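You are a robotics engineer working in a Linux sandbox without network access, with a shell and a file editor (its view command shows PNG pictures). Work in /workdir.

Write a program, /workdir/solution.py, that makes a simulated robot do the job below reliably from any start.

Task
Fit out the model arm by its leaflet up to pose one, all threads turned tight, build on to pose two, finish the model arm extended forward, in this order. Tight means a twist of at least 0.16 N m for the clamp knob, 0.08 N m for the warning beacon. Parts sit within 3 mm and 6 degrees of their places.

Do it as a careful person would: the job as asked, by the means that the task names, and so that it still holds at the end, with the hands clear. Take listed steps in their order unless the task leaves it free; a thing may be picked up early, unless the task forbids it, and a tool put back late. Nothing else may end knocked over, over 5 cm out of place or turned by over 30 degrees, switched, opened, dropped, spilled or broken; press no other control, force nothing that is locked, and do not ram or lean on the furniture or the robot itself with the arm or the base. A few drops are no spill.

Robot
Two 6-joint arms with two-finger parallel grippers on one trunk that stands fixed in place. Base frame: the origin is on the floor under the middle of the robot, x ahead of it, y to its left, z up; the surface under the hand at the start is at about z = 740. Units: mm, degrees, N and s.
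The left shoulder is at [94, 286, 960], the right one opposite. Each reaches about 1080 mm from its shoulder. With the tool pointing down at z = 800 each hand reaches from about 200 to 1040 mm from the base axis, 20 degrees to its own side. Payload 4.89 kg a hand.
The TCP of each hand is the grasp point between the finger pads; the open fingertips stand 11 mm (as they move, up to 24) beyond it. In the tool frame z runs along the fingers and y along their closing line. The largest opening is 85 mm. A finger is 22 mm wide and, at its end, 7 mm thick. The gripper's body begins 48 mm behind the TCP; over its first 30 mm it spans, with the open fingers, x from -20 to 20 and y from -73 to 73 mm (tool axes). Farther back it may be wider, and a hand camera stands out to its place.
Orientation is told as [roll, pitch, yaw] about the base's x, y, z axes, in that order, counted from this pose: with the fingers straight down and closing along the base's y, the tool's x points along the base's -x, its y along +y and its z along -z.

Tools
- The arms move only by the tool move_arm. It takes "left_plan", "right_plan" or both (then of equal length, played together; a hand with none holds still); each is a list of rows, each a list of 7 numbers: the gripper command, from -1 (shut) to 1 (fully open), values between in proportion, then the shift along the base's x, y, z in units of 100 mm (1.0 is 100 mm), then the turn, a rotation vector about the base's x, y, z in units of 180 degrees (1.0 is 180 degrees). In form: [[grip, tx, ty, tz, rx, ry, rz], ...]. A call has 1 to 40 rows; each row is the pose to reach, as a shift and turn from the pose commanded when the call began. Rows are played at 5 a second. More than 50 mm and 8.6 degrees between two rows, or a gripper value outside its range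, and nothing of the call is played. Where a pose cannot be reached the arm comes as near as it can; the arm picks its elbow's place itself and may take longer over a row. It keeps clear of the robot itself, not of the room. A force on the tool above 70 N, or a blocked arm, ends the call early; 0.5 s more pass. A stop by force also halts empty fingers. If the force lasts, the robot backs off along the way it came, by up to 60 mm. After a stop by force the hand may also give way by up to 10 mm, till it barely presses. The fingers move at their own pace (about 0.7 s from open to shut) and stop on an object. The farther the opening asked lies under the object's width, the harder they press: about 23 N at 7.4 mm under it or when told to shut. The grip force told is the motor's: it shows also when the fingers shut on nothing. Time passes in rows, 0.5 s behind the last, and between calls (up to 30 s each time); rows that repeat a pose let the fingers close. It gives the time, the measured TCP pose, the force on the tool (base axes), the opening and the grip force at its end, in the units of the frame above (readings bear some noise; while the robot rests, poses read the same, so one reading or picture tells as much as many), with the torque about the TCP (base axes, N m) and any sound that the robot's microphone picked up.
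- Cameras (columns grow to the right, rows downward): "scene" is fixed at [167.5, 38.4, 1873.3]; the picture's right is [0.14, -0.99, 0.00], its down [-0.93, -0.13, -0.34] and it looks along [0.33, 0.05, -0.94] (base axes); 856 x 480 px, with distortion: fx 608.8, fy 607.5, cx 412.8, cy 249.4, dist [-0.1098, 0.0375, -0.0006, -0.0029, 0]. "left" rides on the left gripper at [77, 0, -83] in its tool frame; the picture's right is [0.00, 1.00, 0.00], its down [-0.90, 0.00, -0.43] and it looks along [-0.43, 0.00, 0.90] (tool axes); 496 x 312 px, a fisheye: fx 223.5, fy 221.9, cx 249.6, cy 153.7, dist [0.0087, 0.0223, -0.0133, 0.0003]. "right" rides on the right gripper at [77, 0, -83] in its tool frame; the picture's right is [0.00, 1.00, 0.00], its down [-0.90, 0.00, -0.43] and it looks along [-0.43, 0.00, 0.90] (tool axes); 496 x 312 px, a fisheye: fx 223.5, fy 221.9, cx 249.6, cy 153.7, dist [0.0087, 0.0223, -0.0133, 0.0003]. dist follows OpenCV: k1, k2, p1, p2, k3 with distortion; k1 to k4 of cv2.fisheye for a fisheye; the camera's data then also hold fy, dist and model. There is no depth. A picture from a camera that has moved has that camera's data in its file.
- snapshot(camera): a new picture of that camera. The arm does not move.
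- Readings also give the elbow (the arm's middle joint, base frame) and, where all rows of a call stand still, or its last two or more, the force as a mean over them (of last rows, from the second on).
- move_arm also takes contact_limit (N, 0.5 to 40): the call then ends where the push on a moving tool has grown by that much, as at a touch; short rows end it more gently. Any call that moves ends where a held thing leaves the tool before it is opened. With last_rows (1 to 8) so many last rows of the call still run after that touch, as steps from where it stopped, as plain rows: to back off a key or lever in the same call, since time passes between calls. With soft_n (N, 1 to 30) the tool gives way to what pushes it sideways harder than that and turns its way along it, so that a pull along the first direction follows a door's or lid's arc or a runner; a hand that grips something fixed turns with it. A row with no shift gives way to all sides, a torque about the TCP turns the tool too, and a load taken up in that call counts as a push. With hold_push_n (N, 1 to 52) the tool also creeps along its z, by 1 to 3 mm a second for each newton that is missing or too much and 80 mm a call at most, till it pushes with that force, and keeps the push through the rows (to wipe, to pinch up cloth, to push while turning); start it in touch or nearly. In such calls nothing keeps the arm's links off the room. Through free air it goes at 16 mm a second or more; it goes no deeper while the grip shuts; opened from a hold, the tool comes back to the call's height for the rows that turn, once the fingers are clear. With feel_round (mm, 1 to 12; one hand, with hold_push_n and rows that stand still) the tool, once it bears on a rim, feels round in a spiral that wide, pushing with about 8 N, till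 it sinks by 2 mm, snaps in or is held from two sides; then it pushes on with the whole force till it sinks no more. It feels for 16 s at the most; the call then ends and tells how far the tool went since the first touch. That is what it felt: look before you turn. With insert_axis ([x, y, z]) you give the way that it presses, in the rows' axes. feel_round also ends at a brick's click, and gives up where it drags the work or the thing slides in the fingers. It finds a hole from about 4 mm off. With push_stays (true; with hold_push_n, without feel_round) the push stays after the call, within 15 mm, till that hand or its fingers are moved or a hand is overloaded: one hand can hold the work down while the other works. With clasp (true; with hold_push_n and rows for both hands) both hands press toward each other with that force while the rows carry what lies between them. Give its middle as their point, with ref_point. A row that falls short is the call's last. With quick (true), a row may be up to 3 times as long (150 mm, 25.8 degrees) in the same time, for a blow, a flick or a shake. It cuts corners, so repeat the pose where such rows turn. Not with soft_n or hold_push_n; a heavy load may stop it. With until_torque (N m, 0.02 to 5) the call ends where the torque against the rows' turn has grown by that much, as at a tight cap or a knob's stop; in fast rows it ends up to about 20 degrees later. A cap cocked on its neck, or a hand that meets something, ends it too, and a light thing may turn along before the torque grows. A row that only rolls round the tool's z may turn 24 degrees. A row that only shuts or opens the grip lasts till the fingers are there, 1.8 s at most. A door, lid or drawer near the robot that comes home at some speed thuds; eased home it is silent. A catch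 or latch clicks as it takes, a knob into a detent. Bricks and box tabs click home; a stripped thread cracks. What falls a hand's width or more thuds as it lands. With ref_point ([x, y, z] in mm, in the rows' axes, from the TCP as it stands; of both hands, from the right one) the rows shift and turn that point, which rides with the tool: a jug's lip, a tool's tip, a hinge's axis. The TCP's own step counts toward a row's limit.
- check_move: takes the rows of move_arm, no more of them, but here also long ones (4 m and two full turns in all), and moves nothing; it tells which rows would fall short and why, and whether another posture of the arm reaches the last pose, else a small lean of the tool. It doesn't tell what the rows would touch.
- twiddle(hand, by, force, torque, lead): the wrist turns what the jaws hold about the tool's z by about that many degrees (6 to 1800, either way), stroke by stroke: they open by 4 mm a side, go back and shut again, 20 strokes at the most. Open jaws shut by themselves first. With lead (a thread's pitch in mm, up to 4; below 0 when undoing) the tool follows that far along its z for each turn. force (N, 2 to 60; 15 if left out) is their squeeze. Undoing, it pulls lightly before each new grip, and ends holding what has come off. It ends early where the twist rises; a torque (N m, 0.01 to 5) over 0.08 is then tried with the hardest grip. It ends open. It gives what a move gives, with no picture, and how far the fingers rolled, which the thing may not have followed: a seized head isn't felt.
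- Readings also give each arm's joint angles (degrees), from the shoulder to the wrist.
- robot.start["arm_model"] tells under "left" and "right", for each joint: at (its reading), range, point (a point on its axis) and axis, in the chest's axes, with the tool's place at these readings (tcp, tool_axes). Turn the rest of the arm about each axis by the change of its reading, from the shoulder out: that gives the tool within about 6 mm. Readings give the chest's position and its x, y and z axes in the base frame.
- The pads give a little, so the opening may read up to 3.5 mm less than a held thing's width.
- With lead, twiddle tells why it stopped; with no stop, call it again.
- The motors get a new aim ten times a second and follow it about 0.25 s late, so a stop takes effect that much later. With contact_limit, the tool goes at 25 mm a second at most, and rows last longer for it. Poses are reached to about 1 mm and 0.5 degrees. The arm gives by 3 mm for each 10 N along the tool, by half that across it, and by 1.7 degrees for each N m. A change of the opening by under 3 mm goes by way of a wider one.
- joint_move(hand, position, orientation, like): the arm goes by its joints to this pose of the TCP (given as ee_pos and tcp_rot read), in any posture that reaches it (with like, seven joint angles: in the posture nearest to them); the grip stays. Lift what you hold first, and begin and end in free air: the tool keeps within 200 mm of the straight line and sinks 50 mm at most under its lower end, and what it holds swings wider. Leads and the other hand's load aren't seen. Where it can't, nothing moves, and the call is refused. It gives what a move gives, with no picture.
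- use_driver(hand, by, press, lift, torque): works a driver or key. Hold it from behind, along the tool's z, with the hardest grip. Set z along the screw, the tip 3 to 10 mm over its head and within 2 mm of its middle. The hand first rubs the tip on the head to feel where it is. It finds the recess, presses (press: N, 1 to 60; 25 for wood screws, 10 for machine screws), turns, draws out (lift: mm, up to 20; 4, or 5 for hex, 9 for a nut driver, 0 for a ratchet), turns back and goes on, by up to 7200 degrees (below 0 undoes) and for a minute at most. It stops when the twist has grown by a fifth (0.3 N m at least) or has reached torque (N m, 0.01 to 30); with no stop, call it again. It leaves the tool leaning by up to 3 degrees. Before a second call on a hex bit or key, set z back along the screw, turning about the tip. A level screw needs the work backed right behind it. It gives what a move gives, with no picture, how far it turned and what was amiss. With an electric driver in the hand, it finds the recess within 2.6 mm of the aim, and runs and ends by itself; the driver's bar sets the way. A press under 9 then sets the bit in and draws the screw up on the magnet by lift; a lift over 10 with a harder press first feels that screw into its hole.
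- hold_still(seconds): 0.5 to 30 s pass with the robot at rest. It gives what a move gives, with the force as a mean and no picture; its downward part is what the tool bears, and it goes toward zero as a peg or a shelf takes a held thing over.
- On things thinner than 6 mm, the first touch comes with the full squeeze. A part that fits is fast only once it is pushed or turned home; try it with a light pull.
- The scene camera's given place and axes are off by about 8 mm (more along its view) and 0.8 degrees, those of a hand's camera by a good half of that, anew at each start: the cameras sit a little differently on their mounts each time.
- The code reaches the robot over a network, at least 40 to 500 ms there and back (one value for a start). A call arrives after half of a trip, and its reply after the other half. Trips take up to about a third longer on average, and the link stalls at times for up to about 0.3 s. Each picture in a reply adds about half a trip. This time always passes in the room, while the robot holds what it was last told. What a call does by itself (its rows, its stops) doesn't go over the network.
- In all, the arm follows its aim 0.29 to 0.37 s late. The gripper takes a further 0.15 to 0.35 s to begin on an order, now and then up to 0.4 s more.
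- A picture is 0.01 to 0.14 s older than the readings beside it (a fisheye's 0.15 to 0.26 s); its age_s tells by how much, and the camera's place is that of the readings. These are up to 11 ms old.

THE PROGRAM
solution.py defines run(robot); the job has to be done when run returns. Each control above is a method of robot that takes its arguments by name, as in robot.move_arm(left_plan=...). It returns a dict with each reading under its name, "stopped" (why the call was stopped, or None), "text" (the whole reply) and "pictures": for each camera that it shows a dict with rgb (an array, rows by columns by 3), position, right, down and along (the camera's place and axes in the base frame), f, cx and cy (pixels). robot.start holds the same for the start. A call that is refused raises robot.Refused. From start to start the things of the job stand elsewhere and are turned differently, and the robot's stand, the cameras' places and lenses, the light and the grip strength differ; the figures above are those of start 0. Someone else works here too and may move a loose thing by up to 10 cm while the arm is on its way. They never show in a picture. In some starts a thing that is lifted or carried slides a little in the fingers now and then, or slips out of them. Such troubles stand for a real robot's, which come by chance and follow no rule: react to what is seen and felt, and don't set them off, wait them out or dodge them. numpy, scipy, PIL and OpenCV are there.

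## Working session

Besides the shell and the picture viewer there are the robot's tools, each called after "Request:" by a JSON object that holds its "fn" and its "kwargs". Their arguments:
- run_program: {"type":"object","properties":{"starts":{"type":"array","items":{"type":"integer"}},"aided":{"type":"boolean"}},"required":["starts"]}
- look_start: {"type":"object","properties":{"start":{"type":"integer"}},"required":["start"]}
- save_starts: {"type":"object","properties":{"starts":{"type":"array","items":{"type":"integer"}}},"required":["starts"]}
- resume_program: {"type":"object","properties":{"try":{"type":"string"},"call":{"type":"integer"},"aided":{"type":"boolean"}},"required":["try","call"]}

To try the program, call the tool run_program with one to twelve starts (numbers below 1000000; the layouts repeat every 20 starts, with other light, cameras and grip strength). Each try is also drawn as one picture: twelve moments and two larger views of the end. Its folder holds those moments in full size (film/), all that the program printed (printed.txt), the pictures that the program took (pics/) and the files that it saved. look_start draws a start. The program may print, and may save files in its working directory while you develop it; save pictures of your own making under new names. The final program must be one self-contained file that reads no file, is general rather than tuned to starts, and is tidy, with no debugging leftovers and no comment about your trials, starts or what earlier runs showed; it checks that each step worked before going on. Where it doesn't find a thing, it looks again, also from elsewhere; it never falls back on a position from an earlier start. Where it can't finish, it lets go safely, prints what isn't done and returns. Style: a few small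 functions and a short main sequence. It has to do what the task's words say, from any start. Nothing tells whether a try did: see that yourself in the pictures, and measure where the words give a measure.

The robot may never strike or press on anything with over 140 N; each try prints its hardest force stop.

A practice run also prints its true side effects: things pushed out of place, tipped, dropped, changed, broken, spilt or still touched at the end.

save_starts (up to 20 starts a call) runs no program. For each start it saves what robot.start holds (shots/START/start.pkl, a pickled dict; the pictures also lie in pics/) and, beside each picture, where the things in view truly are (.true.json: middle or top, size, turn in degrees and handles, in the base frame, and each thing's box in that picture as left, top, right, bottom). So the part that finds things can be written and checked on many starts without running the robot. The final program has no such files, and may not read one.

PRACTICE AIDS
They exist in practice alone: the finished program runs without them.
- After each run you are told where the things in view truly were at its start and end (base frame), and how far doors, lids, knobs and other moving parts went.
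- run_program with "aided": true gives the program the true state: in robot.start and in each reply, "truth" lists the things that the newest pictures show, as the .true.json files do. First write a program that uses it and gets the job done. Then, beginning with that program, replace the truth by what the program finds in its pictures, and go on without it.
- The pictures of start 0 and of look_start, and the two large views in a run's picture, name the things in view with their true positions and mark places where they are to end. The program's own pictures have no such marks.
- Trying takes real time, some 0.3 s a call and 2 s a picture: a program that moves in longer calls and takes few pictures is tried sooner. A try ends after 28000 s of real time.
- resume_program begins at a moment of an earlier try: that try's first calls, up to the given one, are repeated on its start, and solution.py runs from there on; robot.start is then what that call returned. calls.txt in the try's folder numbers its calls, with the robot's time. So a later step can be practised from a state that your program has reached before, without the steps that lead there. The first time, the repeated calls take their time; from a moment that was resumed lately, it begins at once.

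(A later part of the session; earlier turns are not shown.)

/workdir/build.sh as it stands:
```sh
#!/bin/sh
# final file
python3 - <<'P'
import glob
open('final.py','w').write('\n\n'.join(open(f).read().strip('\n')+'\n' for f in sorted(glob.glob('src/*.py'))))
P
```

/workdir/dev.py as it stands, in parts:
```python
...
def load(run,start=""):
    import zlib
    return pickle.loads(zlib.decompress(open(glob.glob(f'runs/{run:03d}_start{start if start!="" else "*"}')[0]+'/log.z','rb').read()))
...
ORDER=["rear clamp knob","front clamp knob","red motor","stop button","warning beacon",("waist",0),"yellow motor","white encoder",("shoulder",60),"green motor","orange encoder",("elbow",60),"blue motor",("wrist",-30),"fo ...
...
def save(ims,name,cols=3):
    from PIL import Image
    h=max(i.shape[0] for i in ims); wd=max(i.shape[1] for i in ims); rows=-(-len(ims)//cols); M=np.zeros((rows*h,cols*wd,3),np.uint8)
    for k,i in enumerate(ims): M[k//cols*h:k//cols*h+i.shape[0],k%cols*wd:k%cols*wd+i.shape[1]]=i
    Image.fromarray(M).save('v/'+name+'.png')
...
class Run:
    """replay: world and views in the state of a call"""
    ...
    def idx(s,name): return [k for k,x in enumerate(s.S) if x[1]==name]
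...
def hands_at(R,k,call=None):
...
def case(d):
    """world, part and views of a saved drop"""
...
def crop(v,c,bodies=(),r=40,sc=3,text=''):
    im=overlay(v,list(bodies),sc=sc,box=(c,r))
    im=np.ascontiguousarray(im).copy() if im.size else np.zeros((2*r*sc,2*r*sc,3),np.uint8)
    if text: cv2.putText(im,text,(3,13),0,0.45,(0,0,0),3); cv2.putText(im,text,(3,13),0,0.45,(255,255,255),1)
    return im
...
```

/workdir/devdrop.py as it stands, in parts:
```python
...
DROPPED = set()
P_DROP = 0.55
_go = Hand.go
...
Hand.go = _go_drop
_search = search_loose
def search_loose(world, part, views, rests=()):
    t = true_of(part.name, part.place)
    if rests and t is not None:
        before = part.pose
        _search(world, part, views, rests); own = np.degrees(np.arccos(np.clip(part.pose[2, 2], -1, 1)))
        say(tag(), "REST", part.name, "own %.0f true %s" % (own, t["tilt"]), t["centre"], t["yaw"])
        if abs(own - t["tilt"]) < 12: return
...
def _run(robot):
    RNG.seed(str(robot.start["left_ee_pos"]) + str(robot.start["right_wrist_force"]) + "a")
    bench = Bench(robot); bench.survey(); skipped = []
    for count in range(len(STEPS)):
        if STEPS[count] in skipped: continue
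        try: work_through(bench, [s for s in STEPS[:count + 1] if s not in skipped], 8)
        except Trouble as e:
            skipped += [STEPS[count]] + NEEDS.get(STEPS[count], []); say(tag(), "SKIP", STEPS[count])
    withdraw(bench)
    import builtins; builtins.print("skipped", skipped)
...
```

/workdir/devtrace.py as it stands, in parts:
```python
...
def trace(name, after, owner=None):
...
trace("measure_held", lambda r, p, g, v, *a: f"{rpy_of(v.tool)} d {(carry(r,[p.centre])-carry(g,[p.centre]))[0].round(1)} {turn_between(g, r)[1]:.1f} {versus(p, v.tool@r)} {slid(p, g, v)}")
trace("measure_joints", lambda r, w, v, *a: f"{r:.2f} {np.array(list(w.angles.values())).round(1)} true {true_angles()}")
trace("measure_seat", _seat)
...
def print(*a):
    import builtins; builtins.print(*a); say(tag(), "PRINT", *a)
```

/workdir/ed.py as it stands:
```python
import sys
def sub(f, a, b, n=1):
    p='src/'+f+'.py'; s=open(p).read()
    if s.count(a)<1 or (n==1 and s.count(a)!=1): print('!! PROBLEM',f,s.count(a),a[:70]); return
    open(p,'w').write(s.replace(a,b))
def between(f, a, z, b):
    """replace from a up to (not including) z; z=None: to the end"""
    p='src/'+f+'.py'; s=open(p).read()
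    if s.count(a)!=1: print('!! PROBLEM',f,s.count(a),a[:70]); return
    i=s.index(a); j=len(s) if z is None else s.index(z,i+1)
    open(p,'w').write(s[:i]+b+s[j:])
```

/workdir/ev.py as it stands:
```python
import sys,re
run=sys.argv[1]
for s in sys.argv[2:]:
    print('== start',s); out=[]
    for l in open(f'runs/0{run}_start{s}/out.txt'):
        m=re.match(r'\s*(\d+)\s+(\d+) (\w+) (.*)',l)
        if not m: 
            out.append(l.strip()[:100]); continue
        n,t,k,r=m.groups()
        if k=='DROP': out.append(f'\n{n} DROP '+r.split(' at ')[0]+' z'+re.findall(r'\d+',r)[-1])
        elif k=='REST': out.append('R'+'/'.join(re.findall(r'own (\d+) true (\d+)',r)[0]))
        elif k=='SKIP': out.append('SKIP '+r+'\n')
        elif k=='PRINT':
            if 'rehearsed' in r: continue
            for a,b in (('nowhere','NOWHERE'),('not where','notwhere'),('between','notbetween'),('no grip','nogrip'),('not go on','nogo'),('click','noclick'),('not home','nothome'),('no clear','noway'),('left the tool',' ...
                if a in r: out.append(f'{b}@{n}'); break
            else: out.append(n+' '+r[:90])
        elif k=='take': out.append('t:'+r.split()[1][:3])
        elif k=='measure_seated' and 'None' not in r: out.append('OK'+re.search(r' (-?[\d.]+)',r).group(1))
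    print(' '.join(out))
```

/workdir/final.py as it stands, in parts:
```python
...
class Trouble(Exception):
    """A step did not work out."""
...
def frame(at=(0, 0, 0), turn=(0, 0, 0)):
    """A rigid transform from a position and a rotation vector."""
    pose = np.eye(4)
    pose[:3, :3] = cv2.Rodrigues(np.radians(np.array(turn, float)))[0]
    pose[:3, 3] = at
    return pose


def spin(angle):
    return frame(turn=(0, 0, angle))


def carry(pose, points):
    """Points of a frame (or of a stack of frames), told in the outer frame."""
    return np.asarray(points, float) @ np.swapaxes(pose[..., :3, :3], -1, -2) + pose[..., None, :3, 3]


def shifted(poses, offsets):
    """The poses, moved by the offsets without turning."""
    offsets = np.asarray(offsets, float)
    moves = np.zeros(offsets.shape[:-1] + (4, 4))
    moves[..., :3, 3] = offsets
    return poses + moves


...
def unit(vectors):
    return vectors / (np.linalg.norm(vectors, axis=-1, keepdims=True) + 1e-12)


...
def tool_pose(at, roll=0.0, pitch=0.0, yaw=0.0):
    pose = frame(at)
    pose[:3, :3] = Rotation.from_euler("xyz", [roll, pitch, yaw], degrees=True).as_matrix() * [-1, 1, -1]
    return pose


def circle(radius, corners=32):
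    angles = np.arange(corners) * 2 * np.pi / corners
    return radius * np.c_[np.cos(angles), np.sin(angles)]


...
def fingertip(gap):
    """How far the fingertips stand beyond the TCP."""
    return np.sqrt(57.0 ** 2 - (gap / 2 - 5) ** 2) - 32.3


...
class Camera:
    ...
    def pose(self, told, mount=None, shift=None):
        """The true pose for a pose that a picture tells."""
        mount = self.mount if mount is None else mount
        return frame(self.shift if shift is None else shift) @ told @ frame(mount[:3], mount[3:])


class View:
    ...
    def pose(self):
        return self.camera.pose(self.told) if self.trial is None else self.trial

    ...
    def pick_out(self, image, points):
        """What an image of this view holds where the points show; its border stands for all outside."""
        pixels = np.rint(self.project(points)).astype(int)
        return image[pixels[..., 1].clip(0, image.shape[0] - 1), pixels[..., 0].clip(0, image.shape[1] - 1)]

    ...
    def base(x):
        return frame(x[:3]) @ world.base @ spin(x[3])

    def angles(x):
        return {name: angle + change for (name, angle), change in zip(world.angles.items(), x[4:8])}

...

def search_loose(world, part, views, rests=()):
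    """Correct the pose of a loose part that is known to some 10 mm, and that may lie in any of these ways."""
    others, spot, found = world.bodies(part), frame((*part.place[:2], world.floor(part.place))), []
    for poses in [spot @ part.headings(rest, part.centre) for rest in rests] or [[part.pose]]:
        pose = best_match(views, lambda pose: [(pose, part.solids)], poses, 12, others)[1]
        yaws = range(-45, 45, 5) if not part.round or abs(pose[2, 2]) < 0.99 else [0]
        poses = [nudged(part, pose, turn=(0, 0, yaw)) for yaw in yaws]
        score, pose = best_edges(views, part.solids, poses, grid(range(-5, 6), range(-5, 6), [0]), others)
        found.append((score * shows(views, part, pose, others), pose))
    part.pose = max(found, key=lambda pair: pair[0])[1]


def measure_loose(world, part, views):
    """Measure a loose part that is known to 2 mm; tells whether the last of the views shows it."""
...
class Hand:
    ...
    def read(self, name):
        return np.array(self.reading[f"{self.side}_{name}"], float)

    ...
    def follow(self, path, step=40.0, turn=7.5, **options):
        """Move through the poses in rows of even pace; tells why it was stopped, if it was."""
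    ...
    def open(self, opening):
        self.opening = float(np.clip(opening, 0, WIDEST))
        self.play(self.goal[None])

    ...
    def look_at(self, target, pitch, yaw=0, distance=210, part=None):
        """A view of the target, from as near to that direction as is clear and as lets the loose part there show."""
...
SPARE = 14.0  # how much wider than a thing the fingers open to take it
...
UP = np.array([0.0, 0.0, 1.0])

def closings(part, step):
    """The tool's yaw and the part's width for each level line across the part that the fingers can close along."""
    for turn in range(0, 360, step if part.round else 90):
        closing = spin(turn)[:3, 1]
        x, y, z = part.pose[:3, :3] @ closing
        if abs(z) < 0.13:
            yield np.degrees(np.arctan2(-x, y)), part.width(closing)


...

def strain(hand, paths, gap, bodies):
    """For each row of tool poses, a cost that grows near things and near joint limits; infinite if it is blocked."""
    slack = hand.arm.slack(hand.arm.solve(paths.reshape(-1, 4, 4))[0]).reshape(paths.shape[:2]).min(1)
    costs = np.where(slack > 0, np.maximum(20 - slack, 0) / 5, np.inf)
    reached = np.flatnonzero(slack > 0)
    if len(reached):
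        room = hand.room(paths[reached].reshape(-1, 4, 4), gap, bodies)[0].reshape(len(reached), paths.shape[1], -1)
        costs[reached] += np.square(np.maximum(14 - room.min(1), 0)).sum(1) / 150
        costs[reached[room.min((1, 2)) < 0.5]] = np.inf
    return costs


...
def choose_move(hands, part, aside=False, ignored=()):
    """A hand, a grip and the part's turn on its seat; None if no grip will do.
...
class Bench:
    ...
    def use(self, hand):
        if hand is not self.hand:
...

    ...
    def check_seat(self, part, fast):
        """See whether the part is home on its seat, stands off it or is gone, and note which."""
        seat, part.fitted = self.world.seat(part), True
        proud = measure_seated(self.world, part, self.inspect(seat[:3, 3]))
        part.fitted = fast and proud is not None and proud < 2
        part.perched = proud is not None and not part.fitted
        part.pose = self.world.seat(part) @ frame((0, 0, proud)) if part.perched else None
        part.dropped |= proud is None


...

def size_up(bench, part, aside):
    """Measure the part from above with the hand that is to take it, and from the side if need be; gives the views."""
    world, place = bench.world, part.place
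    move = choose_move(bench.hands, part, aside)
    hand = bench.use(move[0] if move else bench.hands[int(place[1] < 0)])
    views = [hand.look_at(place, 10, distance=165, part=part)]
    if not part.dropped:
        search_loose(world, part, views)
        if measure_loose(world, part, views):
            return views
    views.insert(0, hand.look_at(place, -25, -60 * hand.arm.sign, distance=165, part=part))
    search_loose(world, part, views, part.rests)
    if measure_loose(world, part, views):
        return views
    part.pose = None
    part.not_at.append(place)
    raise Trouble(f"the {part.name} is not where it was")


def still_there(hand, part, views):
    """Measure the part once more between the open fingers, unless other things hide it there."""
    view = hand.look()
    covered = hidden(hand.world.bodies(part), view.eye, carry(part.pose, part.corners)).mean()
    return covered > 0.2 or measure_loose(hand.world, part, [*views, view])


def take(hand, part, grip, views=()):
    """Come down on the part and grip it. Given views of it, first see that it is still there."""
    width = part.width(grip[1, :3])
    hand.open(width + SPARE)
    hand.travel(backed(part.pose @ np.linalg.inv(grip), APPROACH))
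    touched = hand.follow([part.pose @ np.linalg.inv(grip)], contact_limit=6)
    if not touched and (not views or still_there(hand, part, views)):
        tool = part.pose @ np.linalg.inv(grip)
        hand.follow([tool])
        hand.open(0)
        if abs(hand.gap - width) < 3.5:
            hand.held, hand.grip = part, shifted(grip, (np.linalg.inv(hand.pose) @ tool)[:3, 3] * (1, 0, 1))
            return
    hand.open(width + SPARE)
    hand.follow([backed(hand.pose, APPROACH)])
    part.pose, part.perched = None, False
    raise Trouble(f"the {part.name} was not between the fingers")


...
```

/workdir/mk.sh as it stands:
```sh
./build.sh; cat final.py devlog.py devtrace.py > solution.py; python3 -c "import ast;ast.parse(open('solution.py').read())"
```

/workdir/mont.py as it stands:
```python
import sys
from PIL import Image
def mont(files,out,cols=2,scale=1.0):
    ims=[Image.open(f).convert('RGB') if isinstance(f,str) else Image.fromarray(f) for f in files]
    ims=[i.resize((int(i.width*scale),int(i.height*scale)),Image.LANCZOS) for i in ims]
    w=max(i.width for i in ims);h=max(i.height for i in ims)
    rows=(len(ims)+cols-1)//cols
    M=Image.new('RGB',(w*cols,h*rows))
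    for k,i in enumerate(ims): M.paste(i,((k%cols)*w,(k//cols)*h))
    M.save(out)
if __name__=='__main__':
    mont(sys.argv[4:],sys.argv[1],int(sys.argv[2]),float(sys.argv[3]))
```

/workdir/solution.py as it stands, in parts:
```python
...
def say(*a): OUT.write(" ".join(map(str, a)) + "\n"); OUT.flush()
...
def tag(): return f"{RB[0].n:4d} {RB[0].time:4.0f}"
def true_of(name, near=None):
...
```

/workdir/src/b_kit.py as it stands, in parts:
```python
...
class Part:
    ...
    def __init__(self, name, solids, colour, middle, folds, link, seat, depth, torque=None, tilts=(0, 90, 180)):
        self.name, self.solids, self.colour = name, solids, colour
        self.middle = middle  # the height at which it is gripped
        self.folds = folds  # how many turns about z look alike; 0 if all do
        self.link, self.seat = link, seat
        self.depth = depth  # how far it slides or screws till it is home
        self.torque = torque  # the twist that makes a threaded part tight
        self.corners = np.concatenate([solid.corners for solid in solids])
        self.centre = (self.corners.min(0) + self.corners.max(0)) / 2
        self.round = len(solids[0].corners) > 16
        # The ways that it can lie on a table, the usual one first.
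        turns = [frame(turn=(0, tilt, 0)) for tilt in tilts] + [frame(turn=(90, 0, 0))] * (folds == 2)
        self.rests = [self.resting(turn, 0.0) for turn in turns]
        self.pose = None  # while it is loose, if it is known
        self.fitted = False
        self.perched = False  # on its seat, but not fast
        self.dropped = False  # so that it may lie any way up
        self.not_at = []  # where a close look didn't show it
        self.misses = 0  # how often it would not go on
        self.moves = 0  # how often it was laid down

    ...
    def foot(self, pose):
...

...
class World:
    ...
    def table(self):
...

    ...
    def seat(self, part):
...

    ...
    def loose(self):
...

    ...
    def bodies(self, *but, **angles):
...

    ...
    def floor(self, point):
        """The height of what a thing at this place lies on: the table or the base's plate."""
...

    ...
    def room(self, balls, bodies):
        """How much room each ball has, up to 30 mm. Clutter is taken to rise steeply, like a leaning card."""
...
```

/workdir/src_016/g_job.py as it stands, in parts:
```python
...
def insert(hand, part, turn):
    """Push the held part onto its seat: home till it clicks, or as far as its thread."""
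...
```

View /workdir/v/a.png

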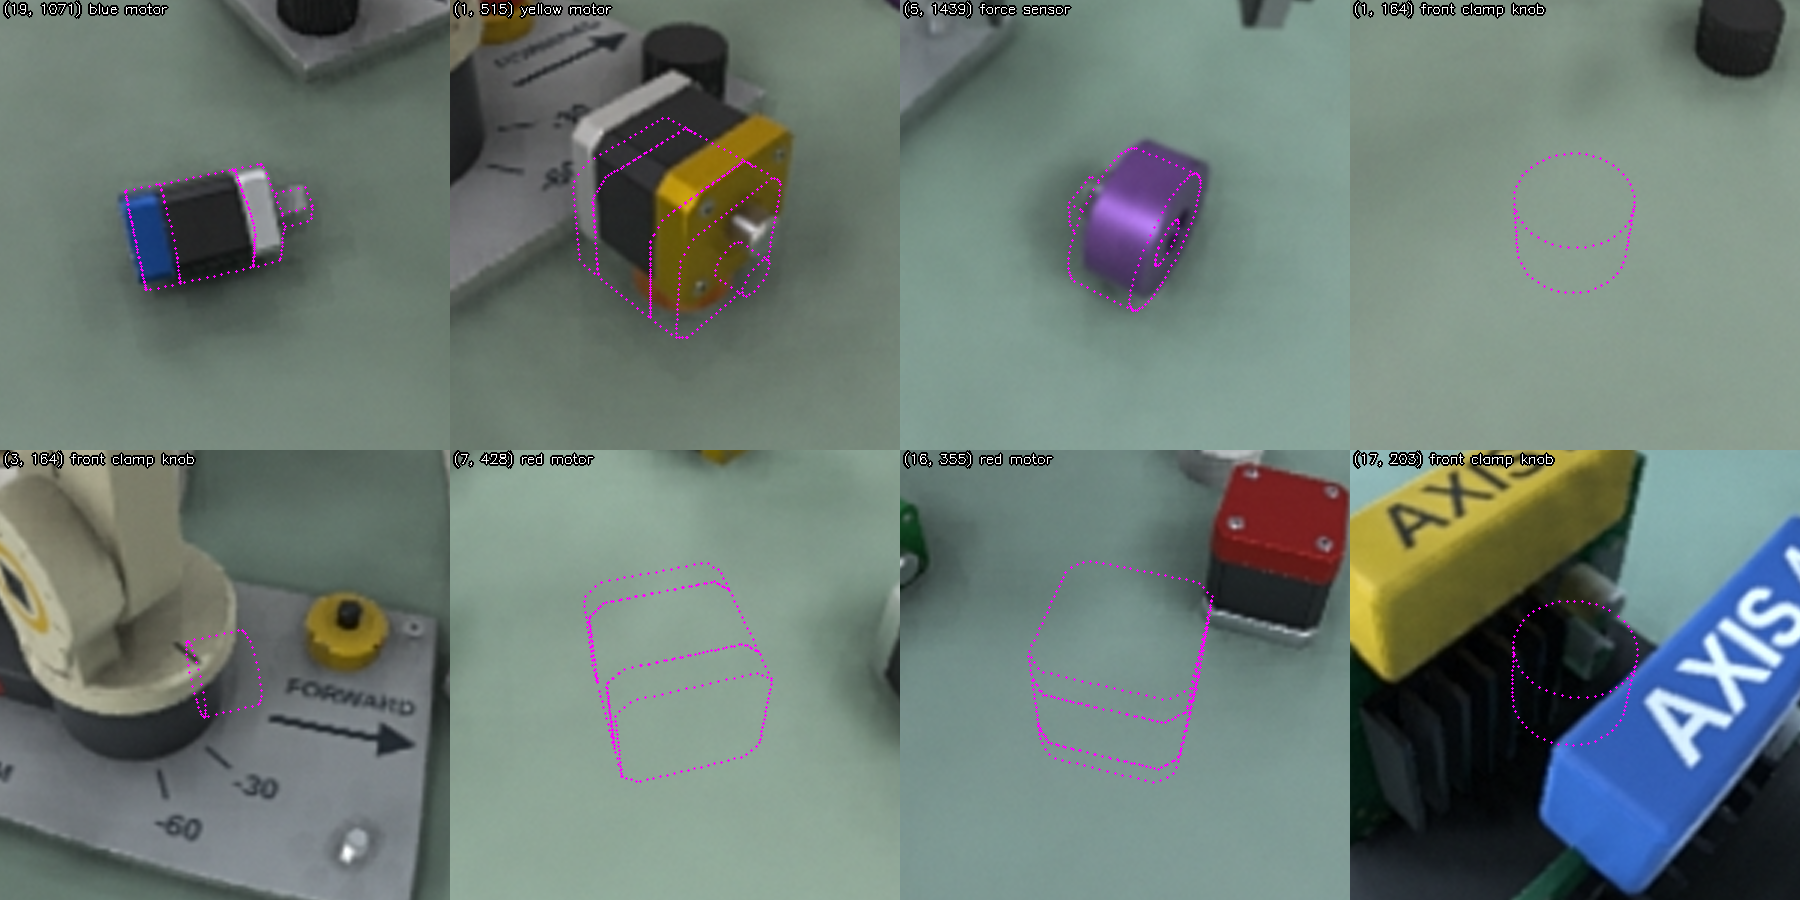

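View /workdir/start0/pics/000_scene.png

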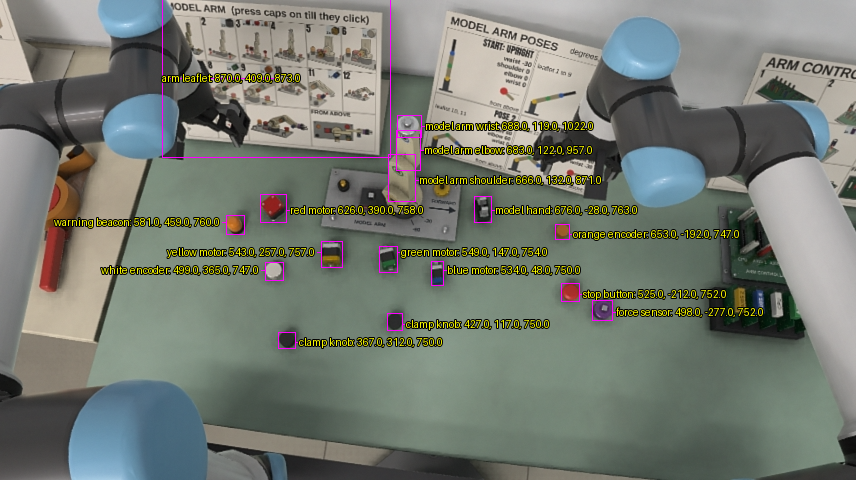

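```bash
cd /workdir && python3 ev.py 19 1 3 5 7 9 10 14 15 16 17 18 19 | grep -E "DROP|==|SKIP" | sed -E 's/(@[0-9]+)//g; s/ OK-?[0-9.]+/ OK/g; s/ t:[a-z]+/ t/g; s/(OK) .*/\1/' | cut -c1-125
```

```text
== start 1
122 DROP front clamp knob z824 R90/0 notwhere R0/0 t OK
262 DROP red motor z984 R90/90 t R0/0 t OK
473 DROP yellow motor z873 R90/90 notbetween R90/90 notbetween R90/90 notwhere R90/90 notwhere R90/90 notwhere R90/90 notbetw
793 DROP green motor z864 t 
841 DROP blue motor z817 R90/90 notbetween R90/90 notbetween R90/90 t R90/90 t R90/90 t OK
1535 DROP model hand z814 R90/90 t nogo R90/90 t nogo R90/90 t nogo R90/90 t nogo R90/90 t nogo R90/90 t nogo R90/90 t nogo S
== start 3
122 DROP front clamp knob z829 R90/0 notwhere R0/0 notwhere R0/0 notwhere NOWHERE R0/0 notwhere R90/0 notwhere R90/0 notwhere
583 DROP stop button z839 R180/180 t R180/180 t R180/180 t R180/180 t R180/180 t R180/180 t R180/180 t SKIP stop button
778 DROP warning beacon z829 R0/0 t OK
926 DROP white encoder z823 R90/90 t nogo R90/90 t nogo R90/90 t noclick R90/90 t nogo R90/90 t noclick R90/90 t noclick R90/
1534 DROP blue motor z816 R90/90 t OK
1632 DROP force sensor z833 R0/0 t OK
== start 5
67 DROP rear clamp knob z821 R0/0 t OK
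633 DROP red motor z845 R0/0 t OK
807 DROP warning beacon z841 R0/0 t OK
921 DROP yellow motor z828 R90/90 t OK
1044 DROP model hand z833 t OK
1114 DROP orange encoder z810 R0/0 t OK
1214 DROP blue motor z825 R90/90 t OK
1312 DROP force sensor z830 R90/90 t R90/90 t R90/90 t R90/90 t R90/90 t R90/90 t R90/90 t SKIP force sensor
== start 7
122 DROP front clamp knob z814 R180/180 t R90/90 t R90/90 t R90/90 t R90/90 t R90/90 t slip R0/0 t OK
386 DROP red motor z848 R180/90 notwhere R90/90 t slip R180/90 notwhere R180/90 notwhere R180/90 notwhere R180/90 notwhere R1
930 DROP white encoder z810 R90/90 t noclick R90/90 notbetween R90/90 notbetween R90/90 notbetween R90/90 t nogo R90/90 notbe
1356 DROP green motor z833 R90/90 nogrip R90/90 nogrip R90/90 nogrip R90/90 nogrip R90/90 nogrip R90/90 nogrip R90/90 nogrip 
1460 DROP force sensor z819 nogrip nogrip nogrip nogrip nogrip nogrip nogrip SKIP blue motor
1581 DROP model hand z845 R90/90 t OK
== start 9
130 DROP front clamp knob z820 R0/0 t OK
235 DROP red motor z847 R0/0 t OK
357 DROP warning beacon z833 R0/0 t OK
474 DROP yellow motor z889 t R90/90 t OK
578 DROP white encoder z820 R180/180 t R90/90 t noclick R90/90 t nogo R90/90 t nogo R90/90 t nogo R90/90 t nogo R90/90 t nogo
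== start 10
178 DROP red motor z851 t R180/180 t R90/90 t OK
338 DROP warning beacon z838 R90/94 t R0/0 t OK
505 DROP white encoder z833 R0/0 t OK
605 DROP green motor z835 R90/90 t OK
691 DROP orange encoder z898 R180/180 t R90/90 t nogo R90/90 t noclick R90/90 t nogo R90/90 t nogo R90/90 t nogo R90/90 t nog
1137 DROP blue motor z817 R90/90 t OK
1286 DROP model hand z813 R90/90 t nogo R90/90 t nogo t nogo R180/180 t nogo R180/180 t nogo R180/180 t nogo SKIP model hand
== start 14
253 DROP warning beacon z829 R0/0 t OK
370 DROP yellow motor z873 t 
418 DROP blue motor z813 R90/90 nogrip R90/90 nogrip R90/90 nogrip R90/90 nogrip R90/90 nogrip R90/90 nogrip SKIP yellow moto
475 DROP model hand z829 OK
== start 15
123 DROP front clamp knob z826 R90/90 t R0/0 t OK
325 DROP warning beacon z836 R90/94 t R0/0 t OK
459 DROP yellow motor z829 R90/90 t OK
578 DROP model hand z826 t OK
648 DROP orange encoder z861 R90/0 notwhere NOWHERE NOWHERE NOWHERE NOWHERE NOWHERE NOWHERE SKIP orange encoder
== start 16
92 DROP rear clamp knob z818 R0/0 t OK
197 DROP front clamp knob z826 R0/0 t OK
313 DROP red motor z906 R90/0 notwhere R0/0 t OK
798 DROP orange encoder z815 t 
817 DROP model hand z827 t 
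851 DROP green motor z822 R90/90 t OK
989 DROP blue motor z818 R90/90 nogrip R90/90 nogrip R90/90 nogrip R90/90 nogrip R90/90 nogrip R90/90 nogrip R90/90 nogrip SK
== start 17
66 DROP rear clamp knob z823 R0/0 t OK
412 DROP red motor z826 R0/0 t OK
499 DROP stop button z825 R180/180 t R180/180 t R180/180 t R180/180 t R180/180 t R180/180 t R180/180 t SKIP stop button
756 DROP yellow motor z829 R90/90 t OK
842 DROP white encoder z828 R180/180 t R90/90 t nogo R90/90 t nogo R90/90 t nogo R90/90 t noclick R90/90 t noclick R90/90 t n
== start 18
215 DROP stop button z819 R0/0 t OK
314 DROP warning beacon z837 R0/0 t OK
475 DROP white encoder z820 R180/180 t R90/90 t nogo R90/90 t nogo R90/90 t nogo R90/90 t nogo R90/90 t noclick R90/90 t nocl
876 DROP model hand z829 t OK
955 DROP orange encoder z807 R0/0 t OK
1056 DROP blue motor z823 R90/90 t OK
1154 DROP force sensor z821 R90/90 nogrip R90/90 nogrip R90/90 nogrip R90/90 nogrip R90/90 nogrip R90/90 nogrip R90/90 nogrip
== start 19
180 DROP red motor z825 R90/90 t R90/90 t R90/90 t R90/90 t R90/90 t R90/90 t R90/90 t SKIP red motor
510 DROP white encoder z819 t R90/90 t noclick R90/90 t noclick R90/90 t noclick R90/90 t noclick R90/90 t noclick R90/90 t n
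893 DROP green motor z845 R90/90 t OK
1029 DROP blue motor z818 R90/90 notbetween R90/90 notbetween R90/90 notbetween R90/90 notbetween R90/90 notbetween R90/90 no
```

```bash
cd /workdir && cat > t.py <<'E'
from dev import *
D=pickle.load(open('drops19.pkl','rb'))
ims=[]; K=[]
for s,name,n0 in((7,'green motor',1356),(14,'blue motor',418),(16,'blue motor',989),(18,'force sensor',1154)):
    d=[d for d in D if d['s']==s and d['name']==name and d['n']>n0][0]; K.append(d)
    w,p,V=case(d); search_loose(w,p,V,p.rests); measure_loose(w,p,V)
    print(s,d['n'],name,(p.place-w.base[:3,3]).round(),p.pose[:3,2],{k:round(a) for k,a in w.angles.items()})
    ims+=[crop(v,p.place,[(p.pose,p.solids)],r=100,sc=2,text=f"{s} {p.name}") for v in V]
save(ims[::2]+ims[1::2],'a',4)
E
python3 t.py
```

```text
7 1398 green motor [-157.  -83.   14.] [-0.92  0.38 -0.  ] {'waist': -1, 'shoulder': 58, 'elbow': 0, 'wrist': 0}
14 571 blue motor [-222.  -39.   10.] [-0.64 -0.76 -0.  ] {'waist': -1, 'shoulder': 59, 'elbow': 58, 'wrist': 1}
16 1030 blue motor [-108.  -67.   10.] [-0.36  0.93  0.01] {'waist': -29, 'shoulder': 61, 'elbow': 57, 'wrist': -1}
18 1196 force sensor [ -61. -128.   18.] [-1.   -0.08 -0.  ] {'waist': 0, 'shoulder': 62, 'elbow': 58, 'wrist': -36}
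```

View /workdir/v/a.png

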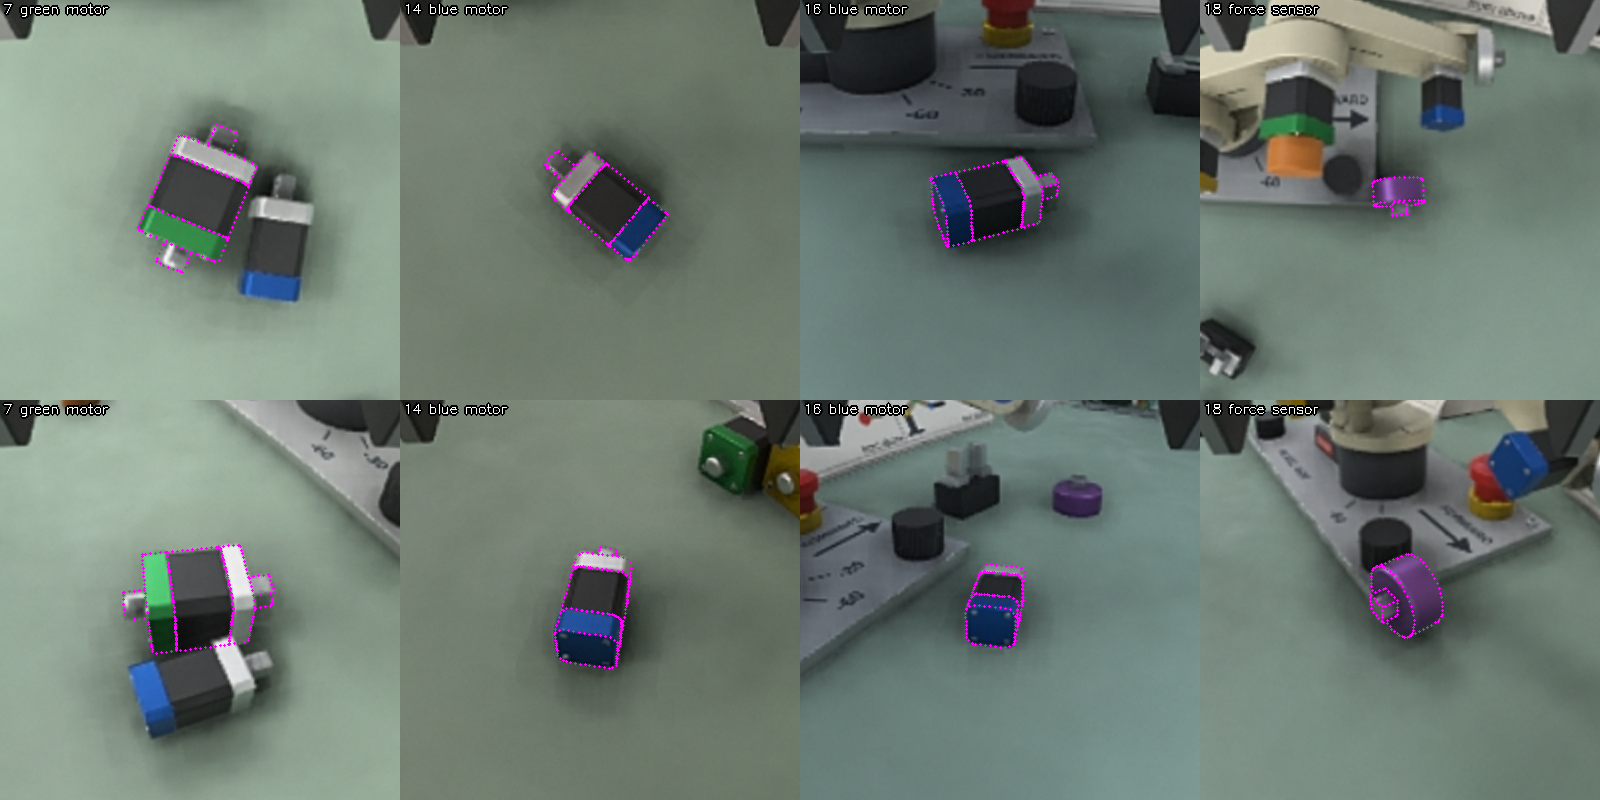

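```bash
cd /workdir && cat > e.py <<'E'
from ed import *
between('f_plan','def closings(','def strain(','''def closings(part, directions):
    """The tool's yaw and the part's width along each of these directions in the part that is level."""
    for direction in directions:
        x, y, z = part.pose[:3, :3] @ direction
        if abs(z) < 0.13:
            yield np.degrees(np.arctan2(-x, y)), part.width(direction)


def crosswise(part, step):
    return closings(part, [spin(turn)[:3, 1] for turn in range(0, 360, step if part.round else 90)])


def grasps(part):
    """Tool poses that grip the part deeply across its axis, with the fingertips just off the table."""
    middle = carry(part.pose, [(0, 0, part.middle)])[0]
    height = max(middle[2] - 9, part.foot(part.pose) + 2.5)
    poses = []
    for (yaw, width), lean in itertools.product(crosswise(part, 15), range(-55, 56, 5)):
        aside = np.clip(lean / 4, -9, 9)
        tip = (*middle[:2], height + (11 - abs(aside)) * abs(np.sin(np.radians(lean))))
        poses.append(tool_pose(tip, 0, lean, yaw) @ frame((aside, 0, -fingertip(width))))
    return np.array(poses).reshape(-1, 4, 4)


def pinches(part):
    """Tool poses that grip the part with the very tips, to tip it over or to get it out of a tight place."""
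    points = carry(part.pose, [(0, 0, part.middle), (0, 0, (part.middle + part.centre[2]) / 2)])
    holds = [*itertools.product(points, crosswise(part, 45)), *itertools.product([part.place], closings(part, (UP, -UP)))]
    return np.array([tool_pose(point, 0, lean, yaw) @ frame((aside, 0, 4 - fingertip(width)))
                     for point, (yaw, width) in holds for aside in (-6, -3, 0, 3, 6)
                     for lean in (-65, -55, -45, -35, -20, 0, 20, 35, 45, 55, 65)]).reshape(-1, 4, 4)


''')
between('d_tfit','def search_loose(','def search_loose(','') if False else None
sub('d_tfit','def search_loose(','''def shows_bore(view, pose):
    """Whether the underside of a part in this pose shows as a dark spot in a lighter ring."""
    spot, ring = (np.median(view.pick_out(view.rgb, carry(pose, np.c_[circle(radius), np.zeros(32)])).sum(1))
                  for radius in (1.5, 9))
    return spot < 0.8 * ring


def search_loose(''')
between('g_job','def size_up(','def still_there(','''def tell_ends(hand, part, view):
    """Only its bore tells the ends of a knob or an encoder apart: look at one of them, if this view doesn't."""
    x, y, z = part.pose[:3, 2]
    if abs(z) < 0.5:
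        view = hand.look_at(part.place, -35, (np.degrees(np.arctan2(y, x)) + 90) % 180 - 90, 165, part)
    ways = part.pose, part.pose @ frame(2 * part.centre, (180, 0, 0))
    facing, averted = sorted(ways, key=lambda pose: pose[:3, 2] @ (view.eye - part.place))
    part.pose = facing if shows_bore(view, facing) else averted


def size_up(bench, part, aside):
    """Measure the part from above with the hand that is to take it, and from the side if need be; gives the views."""
    world, place = bench.world, part.place
    move = choose_move(bench.hands, part, aside)
    hand = bench.use(move[0] if move else bench.hands[int(place[1] < 0)])
    views = [hand.look_at(place, 10, distance=165, part=part)]
    if not part.dropped:
        search_loose(world, part, views)
    if part.dropped or not measure_loose(world, part, views):
        views.insert(0, hand.look_at(place, -25, -60 * hand.arm.sign, 165, part))
        search_loose(world, part, views, part.rests)
        if not measure_loose(world, part, views):
            part.pose = None
            part.not_at.append(place)
            raise Trouble(f"the {part.name} is not where it was")
    if part.plain:
        tell_ends(hand, part, views[-1])
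    return views


''')
sub('b_kit','''        self.round = len(solids[0].corners) > 16
''','''        self.round = len(solids[0].corners) > 16
        self.plain = self.round and len(solids) == 2  # just a cylinder with a bore
''')
sub('g_job','''        part.dropped |= proud is None
''','''        for twin in self.world.loose():
            twin.dropped |= proud is None and twin.solids is part.solids
''')
E
python3 e.py; ./build.sh; cat > t5.py <<'E'
from dev import *
import sys
R=Run(18,int(sys.argv[1])); rng=np.random.default_rng(int(sys.argv[1])); done=set(); N=int(sys.argv[2])
for k in R.idx('fit_part'):
    w,H,h=hands_at(R,k)
    name=[s for s in ORDER if s in w.parts and not w.parts[s].fitted][0]
    if name in done: continue
    done.add(name); p=w.parts[name]; bad=[]; n=0; seat=w.seat(p)[:3,3]
    while n<N:
        xy=seat[:2]+(-50,0)+rng.normal(0,55,2); rest=p.rests[rng.integers(2 if 'motor' not in name or 'red' in name else 1)]
        p.pose=frame((*xy,w.floor((*xy,740))))@spin(rng.uniform(0,360))@frame(-carry(rest,[p.centre])[0]*(1,1,0))@rest
        pts=carry(p.pose,p.corners); fl=[w.floor(q) for q in pts]
        if w.room(np.c_[pts+(0,0,1),np.zeros(len(pts))],w.bodies(p)).min()<0 or w.room(np.array([[*p.place,5]]),w.bodies(p)).min()<0: continue
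        n+=1
        if choose_move(H,p) is None: bad.append((p.place-w.base[:3,3]).round().astype(int).tolist()+[int(p.pose[2,2]<.5)])
    print(name,len(bad),'/',N,bad,flush=True)
E
(timeout 570 python3 t5.py 0 12 > o0.txt & timeout 570 python3 t5.py 12 12 > o1.txt; wait); cat o0.txt o1.txt
```

```text
rear clamp knob 0 / 12 []
front clamp knob 0 / 12 []
red motor 1 / 12 [[-6, 113, 26, 0]]
stop button 2 / 12 [[-15, -107, 24, 1], [-85, -83, 16, 1]]
warning beacon 1 / 12 [[46, 98, 22, 1]]
yellow motor 0 / 12 []
white encoder 0 / 12 []
green motor 0 / 12 []
orange encoder 0 / 12 []
blue motor 2 / 12 [[70, -171, 10, 1], [-6, -134, 10, 1]]
force sensor 0 / 12 []
model hand 1 / 12 [[-8, -103, 29, 1]]
rear clamp knob 0 / 12 []
front clamp knob 0 / 12 []
red motor 2 / 12 [[65, 5, 26, 0], [56, -7, 26, 1]]
stop button 2 / 12 [[1, -58, 24, 1], [37, -32, 24, 1]]
warning beacon 0 / 12 []
yellow motor 0 / 12 []
white encoder 0 / 12 []
green motor 0 / 12 []
orange encoder 1 / 12 [[0, -58, 15, 0]]
blue motor 1 / 12 [[-9, -86, 18, 1]]
force sensor 1 / 12 [[74, -162, 18, 1]]
model hand 0 / 12 []
```

```bash
cd /workdir && cat > e.py <<'E'
from ed import *
sub('g_job','''            return
    hand.open(width + SPARE)
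''','''            return
        if hand.gap > width:  # it stands on an edge: tip it over
            hand.follow([shifted(hand.goal, 10 * UP) @ frame(turn=(20, 0, 0))], contact_limit=8)
    hand.open(width + SPARE)
''')
sub('g_job','''        part.perched = proud is not None and not part.fitted
''','''        part.perched = not part.fitted and proud is not None and proud > -2.5
''')
sub('g_job','''            twin.dropped |= proud is None and twin.solids is part.solids
''','''            twin.dropped |= twin.solids is part.solids and not (part.fitted or part.perched)
''')
E
python3 e.py; sed -i 's/lambda r, w, v, \*a: f"{r:.2f} {np.array(list(w.angles.values())).round(1)} true/lambda r, w, v, *a: f"{np.array(list(w.angles.values())).round(1)} true/' devtrace.py; cat >> devtrace.py <<'E'
trace("shows_bore", lambda r, v, p: None if r and p[2,2] > 0.5 or not r and p[2,2] < -0.5 else f"{r} z {p[:3,2]}")
E
sh mk.sh; cat > t.py <<'E'
from dev import *
D=pickle.load(open('discs.pkl','rb'))
for d in D:
    w,p,V=case(d); t=d['t']
    if np.linalg.norm((p.place-t['centre'])[:2])>15: continue
    search_loose(w,p,V,p.rests)
    if not measure_loose(w,p,V): continue
    out=[]
    for v in V:
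        ways=p.pose,p.pose@frame(2*p.centre,(180,0,0)); f,a=sorted(ways,key=lambda q:q[:3,2]@(v.eye-p.place))
        s,r=(np.median(v.pick_out(v.rgb,carry(f,np.c_[circle(rad),np.zeros(32)])).sum(1)) for rad in (1.5,9))
        T=spin(t['yaw'])@frame(turn=(t['tilt'],0,0))
        out.append((round(-f[:3,2]@unit(v.eye-p.place),2),round(s/r,2)))
    print(p.name[:5],t['tilt'],out,end=' | ')
E
python3 t.py | sed 's/np.float..(\([^)]*\))/\1/g'
```

```text
white 0 [(0.99, 1.0), (0.79, 1.0)] | orang 180 [(0.99, 0.11), (0.79, 0.18)] | orang 90 [(0.12, 0.64), (0.3, 0.24)] | orang 90 [(0.12, 0.78), (0.3, 0.35)] | orang 90 [(0.13, 0.73), (0.31, 0.23)] | front 90 [(0.12, 1.0), (0.23, 0.97)] | front 0 [(0.99, 0.99), (0.78, 1.0)] | rear  0 [(1.0, 1.0), (0.81, 1.01)] | front 0 [(1.0, 0.99), (0.8, 1.01)] | orang 0 [(0.96, 1.0), (0.8, 1.01)] | rear  0 [(0.99, 1.0), (0.82, 0.99)] | front 180 [(0.99, 0.07), (0.8, 0.1)] | front 90 [(0.02, 0.93), (0.49, 0.6)] | front 90 [(0.03, 0.9), (0.5, 0.19)] | front 180 [(0.99, 0.09), (0.81, 0.11)] | white 180 [(0.99, 0.23), (0.81, 0.22)] | white 90 [(0.28, 0.56), (0.34, 0.33)] | white 90 [(0.11, 0.77), (0.3, 0.72)] | white 90 [(0.11, 0.99), (0.31, 1.0)] | white 90 [(0.13, 1.0), (0.31, 1.01)] | white 180 [(0.99, 0.22), (0.8, 0.21)] | white 90 [(0.09, 0.84), (0.18, 0.98)] | white 90 [(0.13, 0.77), (0.32, 0.45)] | white 90 [(0.14, 0.82), (0.32, 0.46)] | white 90 [(0.13, 0.96), (0.31, 0.98)] | orang 0 [(0.89, 1.0), (0.79, 1.0)] | white 90 [(0.13, 0.97), (0.03, 1.12)] | white 90 [(0.11, 1.05), (0.3, 0.99)] | white 90 [(0.11, 1.0), (0.29, 0.99)] | white 90 [(0.1, 1.11), (0.29, 1.0)] | white 90 [(0.11, 1.08), (0.29, 0.99)] | white 90 [(0.1, 0.98), (0.31, 0.99)] | white 90 [(0.15, 0.64), (0.57, 1.08)] | white 90 [(0.09, 0.95), (0.27, 0.74)] | rear  0 [(0.99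, 1.0), (0.8, 1.01)] | orang 0 [(1.0, 1.0), (0.8, 1.01)] | front 180 [(0.99, 0.09), (0.79, 0.29)] | front 90 [(0.09, 0.63), (0.29, 0.31)] | front 90 [(0.09, 0.67), (0.3, 0.34)] | front 90 [(0.09, 0.96), (0.31, 0.34)] | front 90 [(0.08, 0.95), (0.3, 0.4)] | front 0 [(0.99, 1.01), (0.82, 1.03)] | white 90 [(0.04, 1.09), (0.57, 0.4)] | white 90 [(0.12, 0.96), (0.32, 1.0)] | white 90 [(0.1, 0.96), (0.32, 0.41)] | front 0 [(1.0, 1.01), (0.83, 1.0)] | white 180 [(0.95, 0.25), (0.78, 0.2)] | white 90 [(0.05, 1.03), (0.17, 0.97)] | white 90 [(0.1, 0.99), (0.29, 0.99)] | white 90 [(0.1, 0.83), (0.28, 0.66)] | 
```

```bash
cd /workdir && sed -i 's/return spot < 0.8 \* ring/return spot < 0.85 * ring/' src/d_tfit.py && python3 - <<'E'
s=open('devdrop.py').read()
a=s.index('_search = search_loose'); b=s.index('NEEDS =')
s=s[:a]+'''_search = search_loose
def search_loose(world, part, views, rests=()):
    t = true_of(part.name, part.place)
    _search(world, part, views, rests)
    if rests and t is not None:
        say(tag(), "REST", part.name, "own %.0f true %s" % (np.degrees(np.arccos(np.clip(part.pose[2, 2], -1, 1))), t["tilt"]), t["centre"], t["yaw"])
'''+s[b:]
s=s.replace('P_DROP = 0.55','P_DROP = 0.3').replace('if s not in skipped], 8)','if s not in skipped], 9)')
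open('devdrop.py','w').write(s)
E
sh mk.sh; cat devdrop.py >> solution.py; python3 -c "import ast;ast.parse(open('solution.py').read())"; python3 -m pyflakes final.py 2>/dev/null
```

```text
(no output)
```

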